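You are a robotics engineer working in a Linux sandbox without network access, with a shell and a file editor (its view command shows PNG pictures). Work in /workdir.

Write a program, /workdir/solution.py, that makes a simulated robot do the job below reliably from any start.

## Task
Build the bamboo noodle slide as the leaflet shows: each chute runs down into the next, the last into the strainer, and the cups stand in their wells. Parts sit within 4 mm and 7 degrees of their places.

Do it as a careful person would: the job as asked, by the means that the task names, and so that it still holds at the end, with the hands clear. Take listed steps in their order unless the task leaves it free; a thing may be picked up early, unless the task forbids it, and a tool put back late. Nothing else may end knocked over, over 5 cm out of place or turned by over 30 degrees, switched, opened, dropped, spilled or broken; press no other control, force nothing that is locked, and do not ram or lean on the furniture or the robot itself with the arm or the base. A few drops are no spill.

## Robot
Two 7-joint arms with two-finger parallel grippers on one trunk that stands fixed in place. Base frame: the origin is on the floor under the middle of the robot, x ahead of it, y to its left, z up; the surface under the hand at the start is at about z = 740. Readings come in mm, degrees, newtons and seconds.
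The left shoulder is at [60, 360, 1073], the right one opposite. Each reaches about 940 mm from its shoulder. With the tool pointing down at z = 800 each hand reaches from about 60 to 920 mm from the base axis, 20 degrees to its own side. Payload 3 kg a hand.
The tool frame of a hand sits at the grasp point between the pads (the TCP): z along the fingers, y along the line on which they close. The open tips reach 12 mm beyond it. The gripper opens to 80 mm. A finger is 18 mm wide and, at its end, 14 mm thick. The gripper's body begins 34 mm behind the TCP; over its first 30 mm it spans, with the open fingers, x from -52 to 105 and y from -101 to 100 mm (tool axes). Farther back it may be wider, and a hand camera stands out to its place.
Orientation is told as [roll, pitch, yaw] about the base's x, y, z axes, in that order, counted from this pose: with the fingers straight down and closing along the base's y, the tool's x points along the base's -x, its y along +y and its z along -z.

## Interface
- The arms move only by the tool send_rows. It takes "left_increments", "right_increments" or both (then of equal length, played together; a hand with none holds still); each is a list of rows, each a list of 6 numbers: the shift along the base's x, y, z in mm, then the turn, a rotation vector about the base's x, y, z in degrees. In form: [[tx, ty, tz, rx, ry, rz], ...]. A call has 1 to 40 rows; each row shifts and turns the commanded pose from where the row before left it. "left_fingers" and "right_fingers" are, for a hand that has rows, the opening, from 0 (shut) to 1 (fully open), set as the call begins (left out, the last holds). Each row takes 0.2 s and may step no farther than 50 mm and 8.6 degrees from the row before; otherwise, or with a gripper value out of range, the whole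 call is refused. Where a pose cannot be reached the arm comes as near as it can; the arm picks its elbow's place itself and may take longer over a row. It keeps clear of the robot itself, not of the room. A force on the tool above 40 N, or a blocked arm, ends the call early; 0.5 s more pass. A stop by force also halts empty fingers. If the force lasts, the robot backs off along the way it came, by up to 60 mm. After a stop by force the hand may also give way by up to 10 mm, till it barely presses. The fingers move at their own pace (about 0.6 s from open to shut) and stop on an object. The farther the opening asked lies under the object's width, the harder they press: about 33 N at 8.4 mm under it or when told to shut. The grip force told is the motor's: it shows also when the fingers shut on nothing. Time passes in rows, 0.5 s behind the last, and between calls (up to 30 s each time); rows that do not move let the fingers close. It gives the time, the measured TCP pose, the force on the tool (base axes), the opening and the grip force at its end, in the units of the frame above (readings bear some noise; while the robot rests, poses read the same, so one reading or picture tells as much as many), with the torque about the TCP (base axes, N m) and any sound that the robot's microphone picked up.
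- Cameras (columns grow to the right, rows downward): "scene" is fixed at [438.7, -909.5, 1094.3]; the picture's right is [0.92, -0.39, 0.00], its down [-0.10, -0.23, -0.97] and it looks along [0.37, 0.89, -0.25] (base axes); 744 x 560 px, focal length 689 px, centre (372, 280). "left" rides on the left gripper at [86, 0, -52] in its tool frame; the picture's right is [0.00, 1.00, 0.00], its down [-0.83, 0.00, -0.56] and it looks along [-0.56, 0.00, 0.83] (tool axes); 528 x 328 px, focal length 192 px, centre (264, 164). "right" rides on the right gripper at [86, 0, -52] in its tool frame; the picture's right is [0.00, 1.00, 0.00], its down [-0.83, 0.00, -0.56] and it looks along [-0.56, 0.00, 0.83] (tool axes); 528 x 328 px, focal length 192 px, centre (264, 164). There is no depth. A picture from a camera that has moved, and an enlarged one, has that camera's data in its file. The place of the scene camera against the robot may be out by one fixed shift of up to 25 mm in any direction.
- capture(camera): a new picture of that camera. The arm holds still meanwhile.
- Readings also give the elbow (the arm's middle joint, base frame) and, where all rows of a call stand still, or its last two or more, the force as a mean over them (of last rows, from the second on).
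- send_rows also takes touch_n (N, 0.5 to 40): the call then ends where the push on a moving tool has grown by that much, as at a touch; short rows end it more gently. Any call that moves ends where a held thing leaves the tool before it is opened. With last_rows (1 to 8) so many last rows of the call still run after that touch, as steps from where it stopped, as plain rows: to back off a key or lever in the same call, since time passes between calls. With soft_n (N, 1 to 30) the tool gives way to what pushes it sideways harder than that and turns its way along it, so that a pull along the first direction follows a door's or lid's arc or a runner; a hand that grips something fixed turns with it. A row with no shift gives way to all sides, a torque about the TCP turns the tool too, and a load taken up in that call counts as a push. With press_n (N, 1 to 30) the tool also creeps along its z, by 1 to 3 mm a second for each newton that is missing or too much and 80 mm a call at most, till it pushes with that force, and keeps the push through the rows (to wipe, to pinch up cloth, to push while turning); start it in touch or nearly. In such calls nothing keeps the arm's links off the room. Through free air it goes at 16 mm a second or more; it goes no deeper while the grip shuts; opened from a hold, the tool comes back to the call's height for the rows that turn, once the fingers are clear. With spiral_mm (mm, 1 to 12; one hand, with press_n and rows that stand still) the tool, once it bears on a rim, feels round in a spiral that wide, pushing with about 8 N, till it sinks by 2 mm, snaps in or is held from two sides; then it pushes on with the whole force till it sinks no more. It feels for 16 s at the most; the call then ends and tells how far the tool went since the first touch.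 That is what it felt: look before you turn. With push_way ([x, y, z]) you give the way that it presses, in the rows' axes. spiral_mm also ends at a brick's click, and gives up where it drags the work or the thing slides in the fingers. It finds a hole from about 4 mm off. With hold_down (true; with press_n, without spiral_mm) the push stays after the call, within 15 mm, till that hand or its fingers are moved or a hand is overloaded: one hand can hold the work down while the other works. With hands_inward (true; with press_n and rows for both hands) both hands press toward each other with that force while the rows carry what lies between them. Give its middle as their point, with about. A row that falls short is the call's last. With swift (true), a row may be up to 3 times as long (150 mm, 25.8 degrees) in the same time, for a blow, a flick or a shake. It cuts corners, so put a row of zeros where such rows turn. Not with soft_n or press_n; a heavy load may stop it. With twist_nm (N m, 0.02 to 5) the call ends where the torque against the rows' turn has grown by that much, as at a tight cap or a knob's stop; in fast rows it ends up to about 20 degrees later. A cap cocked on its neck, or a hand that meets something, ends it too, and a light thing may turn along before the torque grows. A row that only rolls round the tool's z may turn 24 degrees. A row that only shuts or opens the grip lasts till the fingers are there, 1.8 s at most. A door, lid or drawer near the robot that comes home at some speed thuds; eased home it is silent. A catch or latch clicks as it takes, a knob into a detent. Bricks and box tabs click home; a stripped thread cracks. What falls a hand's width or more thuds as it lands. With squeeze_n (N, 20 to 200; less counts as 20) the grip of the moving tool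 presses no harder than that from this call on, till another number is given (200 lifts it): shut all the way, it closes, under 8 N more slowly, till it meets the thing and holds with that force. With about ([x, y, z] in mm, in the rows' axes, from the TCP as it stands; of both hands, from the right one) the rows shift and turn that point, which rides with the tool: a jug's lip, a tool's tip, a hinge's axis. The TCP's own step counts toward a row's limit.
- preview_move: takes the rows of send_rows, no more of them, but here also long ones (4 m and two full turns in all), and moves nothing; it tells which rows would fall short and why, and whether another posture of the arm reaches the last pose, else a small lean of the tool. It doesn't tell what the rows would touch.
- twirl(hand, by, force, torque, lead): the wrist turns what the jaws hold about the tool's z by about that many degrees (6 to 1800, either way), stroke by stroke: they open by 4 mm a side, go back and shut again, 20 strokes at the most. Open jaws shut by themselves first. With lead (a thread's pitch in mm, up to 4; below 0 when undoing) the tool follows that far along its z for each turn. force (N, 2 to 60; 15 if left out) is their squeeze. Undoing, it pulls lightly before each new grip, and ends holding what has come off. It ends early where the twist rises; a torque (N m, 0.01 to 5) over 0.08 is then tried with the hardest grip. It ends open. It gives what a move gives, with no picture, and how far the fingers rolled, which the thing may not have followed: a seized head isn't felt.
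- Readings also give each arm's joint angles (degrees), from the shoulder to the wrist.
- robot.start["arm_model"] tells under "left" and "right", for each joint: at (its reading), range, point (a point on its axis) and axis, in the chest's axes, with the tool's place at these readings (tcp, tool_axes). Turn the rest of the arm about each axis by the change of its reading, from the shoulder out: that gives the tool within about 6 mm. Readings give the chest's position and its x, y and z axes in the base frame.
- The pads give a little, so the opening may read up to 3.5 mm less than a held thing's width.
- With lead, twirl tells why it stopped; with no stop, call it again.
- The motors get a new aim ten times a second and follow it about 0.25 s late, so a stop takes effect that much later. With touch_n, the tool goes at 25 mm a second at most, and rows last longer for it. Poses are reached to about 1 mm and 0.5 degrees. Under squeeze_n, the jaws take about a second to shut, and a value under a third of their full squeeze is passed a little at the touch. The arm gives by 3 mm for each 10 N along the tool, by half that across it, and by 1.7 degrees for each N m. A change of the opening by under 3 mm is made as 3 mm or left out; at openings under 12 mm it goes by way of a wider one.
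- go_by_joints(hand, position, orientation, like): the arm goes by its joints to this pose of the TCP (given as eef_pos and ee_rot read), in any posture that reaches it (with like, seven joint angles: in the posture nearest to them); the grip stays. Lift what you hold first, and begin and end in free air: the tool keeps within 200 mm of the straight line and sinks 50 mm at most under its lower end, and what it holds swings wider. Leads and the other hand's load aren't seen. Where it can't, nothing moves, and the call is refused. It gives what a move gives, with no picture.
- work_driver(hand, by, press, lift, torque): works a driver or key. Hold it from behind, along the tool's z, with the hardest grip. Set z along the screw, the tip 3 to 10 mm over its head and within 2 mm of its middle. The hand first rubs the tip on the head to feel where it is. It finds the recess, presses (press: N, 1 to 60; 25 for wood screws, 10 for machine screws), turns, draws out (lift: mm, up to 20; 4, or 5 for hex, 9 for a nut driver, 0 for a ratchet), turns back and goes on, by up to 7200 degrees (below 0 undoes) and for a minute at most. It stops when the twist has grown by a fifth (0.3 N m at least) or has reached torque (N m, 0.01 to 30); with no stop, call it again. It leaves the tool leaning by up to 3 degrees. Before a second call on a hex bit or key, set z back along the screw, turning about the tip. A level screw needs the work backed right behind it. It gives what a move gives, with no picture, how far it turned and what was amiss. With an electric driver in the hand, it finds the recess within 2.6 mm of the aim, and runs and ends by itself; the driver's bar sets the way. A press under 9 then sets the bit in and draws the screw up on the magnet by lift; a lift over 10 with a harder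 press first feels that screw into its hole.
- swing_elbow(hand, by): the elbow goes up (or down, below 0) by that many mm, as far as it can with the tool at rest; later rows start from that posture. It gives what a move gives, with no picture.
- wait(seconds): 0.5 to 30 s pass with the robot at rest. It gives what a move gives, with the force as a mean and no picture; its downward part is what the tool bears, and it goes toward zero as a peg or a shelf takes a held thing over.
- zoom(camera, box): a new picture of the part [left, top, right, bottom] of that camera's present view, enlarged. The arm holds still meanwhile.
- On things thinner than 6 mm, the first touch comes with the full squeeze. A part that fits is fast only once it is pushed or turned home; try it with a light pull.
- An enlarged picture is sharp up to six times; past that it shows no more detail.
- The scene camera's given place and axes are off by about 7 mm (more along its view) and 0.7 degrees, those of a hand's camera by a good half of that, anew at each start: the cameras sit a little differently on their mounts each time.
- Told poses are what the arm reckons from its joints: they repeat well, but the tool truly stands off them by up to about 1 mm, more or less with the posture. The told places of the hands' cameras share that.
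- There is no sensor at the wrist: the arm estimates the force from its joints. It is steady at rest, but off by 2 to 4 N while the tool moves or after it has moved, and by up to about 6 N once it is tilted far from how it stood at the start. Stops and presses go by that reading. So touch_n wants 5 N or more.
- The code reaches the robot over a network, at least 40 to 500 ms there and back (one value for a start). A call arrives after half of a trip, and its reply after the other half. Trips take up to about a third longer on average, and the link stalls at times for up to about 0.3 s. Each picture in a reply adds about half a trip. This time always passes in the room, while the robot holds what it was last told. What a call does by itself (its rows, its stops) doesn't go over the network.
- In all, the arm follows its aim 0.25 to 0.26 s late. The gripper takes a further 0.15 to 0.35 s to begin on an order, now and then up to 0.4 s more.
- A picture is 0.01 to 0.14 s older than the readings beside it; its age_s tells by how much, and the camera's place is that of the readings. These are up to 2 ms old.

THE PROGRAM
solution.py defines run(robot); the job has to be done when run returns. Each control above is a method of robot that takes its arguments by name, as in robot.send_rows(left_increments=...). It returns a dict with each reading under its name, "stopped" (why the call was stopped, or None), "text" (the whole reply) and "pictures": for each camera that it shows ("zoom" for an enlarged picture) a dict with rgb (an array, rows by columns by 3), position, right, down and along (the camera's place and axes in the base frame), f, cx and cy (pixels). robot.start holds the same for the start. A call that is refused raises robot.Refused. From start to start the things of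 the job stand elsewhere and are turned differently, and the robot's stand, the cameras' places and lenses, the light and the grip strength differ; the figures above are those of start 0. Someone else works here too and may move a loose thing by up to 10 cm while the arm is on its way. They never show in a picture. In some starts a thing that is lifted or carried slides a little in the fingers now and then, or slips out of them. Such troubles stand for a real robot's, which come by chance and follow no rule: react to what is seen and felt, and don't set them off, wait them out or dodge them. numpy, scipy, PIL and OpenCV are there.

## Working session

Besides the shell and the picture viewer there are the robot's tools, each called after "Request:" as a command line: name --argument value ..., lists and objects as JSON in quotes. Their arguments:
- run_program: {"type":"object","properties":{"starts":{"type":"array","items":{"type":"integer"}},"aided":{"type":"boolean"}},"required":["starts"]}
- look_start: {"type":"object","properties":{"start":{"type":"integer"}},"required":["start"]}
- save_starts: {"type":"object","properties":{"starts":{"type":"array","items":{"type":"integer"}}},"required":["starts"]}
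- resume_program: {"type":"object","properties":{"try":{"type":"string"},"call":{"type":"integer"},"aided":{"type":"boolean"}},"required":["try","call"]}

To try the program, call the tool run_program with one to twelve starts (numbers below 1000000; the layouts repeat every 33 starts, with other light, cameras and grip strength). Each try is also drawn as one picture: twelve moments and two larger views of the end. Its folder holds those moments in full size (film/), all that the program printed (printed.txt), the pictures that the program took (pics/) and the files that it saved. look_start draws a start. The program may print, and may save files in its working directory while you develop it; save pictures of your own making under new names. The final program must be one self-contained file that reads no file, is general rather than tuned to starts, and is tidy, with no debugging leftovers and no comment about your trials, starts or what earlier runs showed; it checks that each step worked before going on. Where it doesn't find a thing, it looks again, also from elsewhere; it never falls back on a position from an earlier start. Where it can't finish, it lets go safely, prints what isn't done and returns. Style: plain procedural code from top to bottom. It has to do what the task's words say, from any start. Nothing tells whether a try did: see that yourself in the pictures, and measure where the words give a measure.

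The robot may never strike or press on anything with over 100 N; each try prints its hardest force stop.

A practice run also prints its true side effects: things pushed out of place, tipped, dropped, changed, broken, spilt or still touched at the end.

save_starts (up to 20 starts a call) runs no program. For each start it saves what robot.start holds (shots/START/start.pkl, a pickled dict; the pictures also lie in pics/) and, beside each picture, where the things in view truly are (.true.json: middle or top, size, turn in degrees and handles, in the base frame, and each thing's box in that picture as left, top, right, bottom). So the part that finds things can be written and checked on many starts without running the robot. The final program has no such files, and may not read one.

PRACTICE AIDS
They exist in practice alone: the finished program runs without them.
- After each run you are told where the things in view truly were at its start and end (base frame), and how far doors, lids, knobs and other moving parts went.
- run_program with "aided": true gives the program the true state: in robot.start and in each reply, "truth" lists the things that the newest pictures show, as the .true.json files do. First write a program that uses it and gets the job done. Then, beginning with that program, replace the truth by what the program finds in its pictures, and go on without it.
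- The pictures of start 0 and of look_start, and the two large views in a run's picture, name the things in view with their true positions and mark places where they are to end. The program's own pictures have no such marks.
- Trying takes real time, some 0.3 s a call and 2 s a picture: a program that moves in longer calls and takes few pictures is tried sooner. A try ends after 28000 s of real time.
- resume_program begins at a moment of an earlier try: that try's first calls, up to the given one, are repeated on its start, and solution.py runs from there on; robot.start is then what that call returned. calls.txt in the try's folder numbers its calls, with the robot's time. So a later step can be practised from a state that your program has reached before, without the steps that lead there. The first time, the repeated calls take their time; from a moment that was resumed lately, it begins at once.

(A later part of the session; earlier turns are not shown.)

Request:
resume_program --try "020_start20" --call 168

```text
start 20: the program ran to its end; ended at 302 s after 0 calls; force stops 0; side effects: somen post1 is still touched; picture: runs/022_start20/film.png
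truly, at the start (base frame, mm): noodle slide board middle [767.0, -21.0, 759.0], turned -91.0 degrees; shortest bamboo post middle [721.0, 224.0, 769.0], turned -79.0 degrees; short bamboo post middle [825.0, 207.0, 790.0], turned -94.0 degrees; medium bamboo post middle [820.0, 264.0, 812.0], turned -101.0 degrees; tall bamboo post middle [804.0, 414.0, 833.0], turned -66.0 degrees; tallest bamboo post middle [916.0, 283.0, 855.0], turned -97.0 degrees; bamboo chute middle [606.0, -303.0, 765.0], turned -87.0 degrees; bamboo chute middle [677.0, -331.0, 765.0], turned 92.0 degrees; bamboo chute middle [743.0, -317.0, 765.0], turned -92.0 degrees; bamboo chute middle [870.0, -306.0, 765.0], turned 114.0 degrees; bamboo water spout middle [598.0, -147.0, 773.0], turned -73.0 degrees; wooden tub middle [625.0, 265.0, 762.0], turned -88.0 degrees; red strainer middle [690.0, 407.0, 765.0], turned -102.0 degrees; dipping cup middle [597.0, 149.0, 764.0], turned -106.0 degrees; dipping cup middle [609.0, 59.0, 764.0], turned -76.0 degrees; dipping cup middle [590.0, -51.0, 764.0], turned -83.0 degrees
truly, at the end (base frame, mm): noodle slide board middle [767.0, -21.0, 759.0], turned -91.0 degrees; shortest bamboo post middle [709.0, -120.0, 791.0], turned -92.0 degrees; short bamboo post middle [820.0, 208.0, 792.0], turned -127.0 degrees; medium bamboo post middle [820.0, 264.0, 812.0], turned -101.0 degrees; tall bamboo post middle [804.0, 414.0, 833.0], turned -66.0 degrees; tallest bamboo post middle [916.0, 283.0, 855.0], turned -97.0 degrees; bamboo chute middle [606.0, -303.0, 765.0], turned -87.0 degrees; bamboo chute middle [677.0, -331.0, 765.0], turned 92.0 degrees; bamboo chute middle [743.0, -317.0, 765.0], turned -92.0 degrees; bamboo chute middle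 [870.0, -306.0, 765.0], turned 114.0 degrees; bamboo water spout middle [598.0, -147.0, 773.0], turned -73.0 degrees; wooden tub middle [725.0, -25.0, 776.0], turned -90.0 degrees; red strainer middle [725.0, -24.0, 791.0], turned -102.0 degrees; dipping cup middle [708.0, 63.0, 778.0], turned -107.0 degrees; dipping cup middle [768.0, 95.0, 778.0], turned -76.0 degrees; dipping cup middle [709.0, 131.0, 778.0], turned -99.0 degrees
stopped: stopped in row 6 (left hand): the held thing left the tool; the commanded pose is now the measured one | opening 14.2 | tcp [822.6, 204.8, 848.1]
[]
```

Request:
resume_program --try "020_start23" --call 65

```text
start 23: the program ran to its end; ended at 132 s after 0 calls; force stops 0; side effects: somen strainer is still touched; picture: runs/023_start23/film.png
truly, at the start (base frame, mm): noodle slide board middle [757.0, -11.0, 759.0], turned -94.0 degrees; shortest bamboo post middle [769.0, 284.0, 769.0], turned -91.0 degrees; short bamboo post middle [824.0, 347.0, 790.0], turned -99.0 degrees; medium bamboo post middle [819.0, 228.0, 812.0], turned -75.0 degrees; tall bamboo post middle [865.0, 410.0, 833.0], turned -119.0 degrees; tallest bamboo post middle [707.0, 305.0, 855.0], turned -86.0 degrees; bamboo chute middle [599.0, -362.0, 765.0], turned -93.0 degrees; bamboo chute middle [687.0, -319.0, 765.0], turned 97.0 degrees; bamboo chute middle [759.0, -323.0, 765.0], turned -90.0 degrees; bamboo chute middle [856.0, -328.0, 765.0], turned 89.0 degrees; bamboo water spout middle [590.0, -138.0, 773.0], turned -97.0 degrees; wooden tub middle [622.0, 260.0, 762.0], turned -90.0 degrees; red strainer middle [704.0, 441.0, 765.0], turned -81.0 degrees; dipping cup middle [574.0, 165.0, 764.0], turned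 -88.0 degrees; dipping cup middle [599.0, 76.0, 764.0], turned -98.0 degrees; dipping cup middle [588.0, -39.0, 764.0], turned -100.0 degrees
truly, at the end (base frame, mm): noodle slide board middle [757.0, -11.0, 759.0], turned -94.0 degrees; shortest bamboo post middle [769.0, 284.0, 769.0], turned -91.0 degrees; short bamboo post middle [824.0, 347.0, 790.0], turned -99.0 degrees; medium bamboo post middle [819.0, 228.0, 812.0], turned -75.0 degrees; tall bamboo post middle [865.0, 410.0, 833.0], turned -119.0 degrees; tallest bamboo post middle [707.0, 305.0, 855.0], turned -86.0 degrees; bamboo chute middle [599.0, -362.0, 765.0], turned -93.0 degrees; bamboo chute middle [687.0, -319.0, 765.0], turned 97.0 degrees; bamboo chute middle [759.0, -323.0, 765.0], turned -90.0 degrees; bamboo chute middle [856.0, -328.0, 765.0], turned 89.0 degrees; bamboo water spout middle [590.0, -138.0, 773.0], turned -97.0 degrees; wooden tub middle [714.0, -13.0, 776.0], turned -95.0 degrees; red strainer middle [759.0, 436.0, 772.0], turned -90.0 degrees; dipping cup middle [574.0, 165.0, 764.0], turned -88.0 degrees; dipping cup middle [599.0, 76.0, 764.0], turned -98.0 degrees; dipping cup middle [588.0, -39.0, 764.0], turned -100.0 degrees
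stopped: None | opening 0.0 | tcp [703.6, 440.7, 783.6]
[]
```

Request:
resume_program --try "021_start31" --call 418

```text
start 31: the program ran to its end; ended at 807 s after 0 calls; force stops 0; side effects: none; picture: runs/024_start31/film.png
truly, at the start (base frame, mm): noodle slide board middle [780.0, -3.0, 759.0], turned -86.0 degrees; shortest bamboo post middle [734.0, 244.0, 769.0], turned -132.0 degrees; short bamboo post middle [838.0, 315.0, 790.0], turned -79.0 degrees; medium bamboo post middle [888.0, 237.0, 812.0], turned -83.0 degrees; tall bamboo post middle [792.0, 385.0, 833.0], turned -110.0 degrees; tallest bamboo post middle [951.0, 251.0, 855.0], turned -91.0 degrees; bamboo chute middle [597.0, -310.0, 765.0], turned -95.0 degrees; bamboo chute middle [682.0, -344.0, 765.0], turned 90.0 degrees; bamboo chute middle [765.0, -311.0, 765.0], turned -82.0 degrees; bamboo chute middle [857.0, -340.0, 765.0], turned 97.0 degrees; bamboo water spout middle [601.0, -126.0, 773.0], turned -89.0 degrees; wooden tub middle [631.0, 274.0, 762.0], turned -90.0 degrees; red strainer middle [667.0, 417.0, 765.0], turned -126.0 degrees; dipping cup middle [602.0, 152.0, 764.0], turned -87.0 degrees; dipping cup middle [597.0, 58.0, 764.0], turned -93.0 degrees; dipping cup middle [588.0, -29.0, 764.0], turned -93.0 degrees
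truly, at the end (base frame, mm): noodle slide board middle [780.0, -3.0, 759.0], turned -86.0 degrees; shortest bamboo post middle [731.0, -106.0, 791.0], turned 94.0 degrees; short bamboo post middle [806.0, -145.0, 812.0], turned -86.0 degrees; medium bamboo post middle [848.0, -65.0, 834.0], turned -176.0 degrees; tall bamboo post middle [840.0, 55.0, 855.0], turned -176.0 degrees; tallest bamboo post middle [832.0, 154.0, 877.0], turned -86.0 degrees; bamboo chute middle [808.0, -145.0, 872.0], turned -175.0 degrees; bamboo chute middle [732.0, -107.0, 829.0], turned 94.0 degrees; bamboo chute middle [848.0, -64.0, 915.0], turned -86.0 degrees; bamboo chute middle [840.0, 56.0, 958.0], turned -85.0 degrees; bamboo water spout middle [599.0, -126.0, 773.0], turned -89.0 degrees; wooden tub middle [739.0, -11.0, 776.0], turned -85.0 degrees; red strainer middle [739.0, -10.0, 791.0], turned -122.0 degrees; dipping cup middle [708.0, 145.0, 778.0], turned -83.0 degrees; dipping cup middle [714.0, 76.0, 778.0], turned -89.0 degrees; dipping cup middle [771.0, 115.0, 778.0], turned -89.0 degrees
stopped: stopped in row 5 (left hand): the held thing left the tool; the commanded pose is now the measured one | opening 35.7 | tcp [600.4, -111.5, 825.4]
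[]
```

```bash
cd /workdir && cp keep/final_solution.py solution.py && md5sum solution.py runs/021_start32/solution.py
```

```text
2f746d6c156142fd4009099ae6268544  solution.py
2f746d6c156142fd4009099ae6268544  runs/021_start32/solution.py
```

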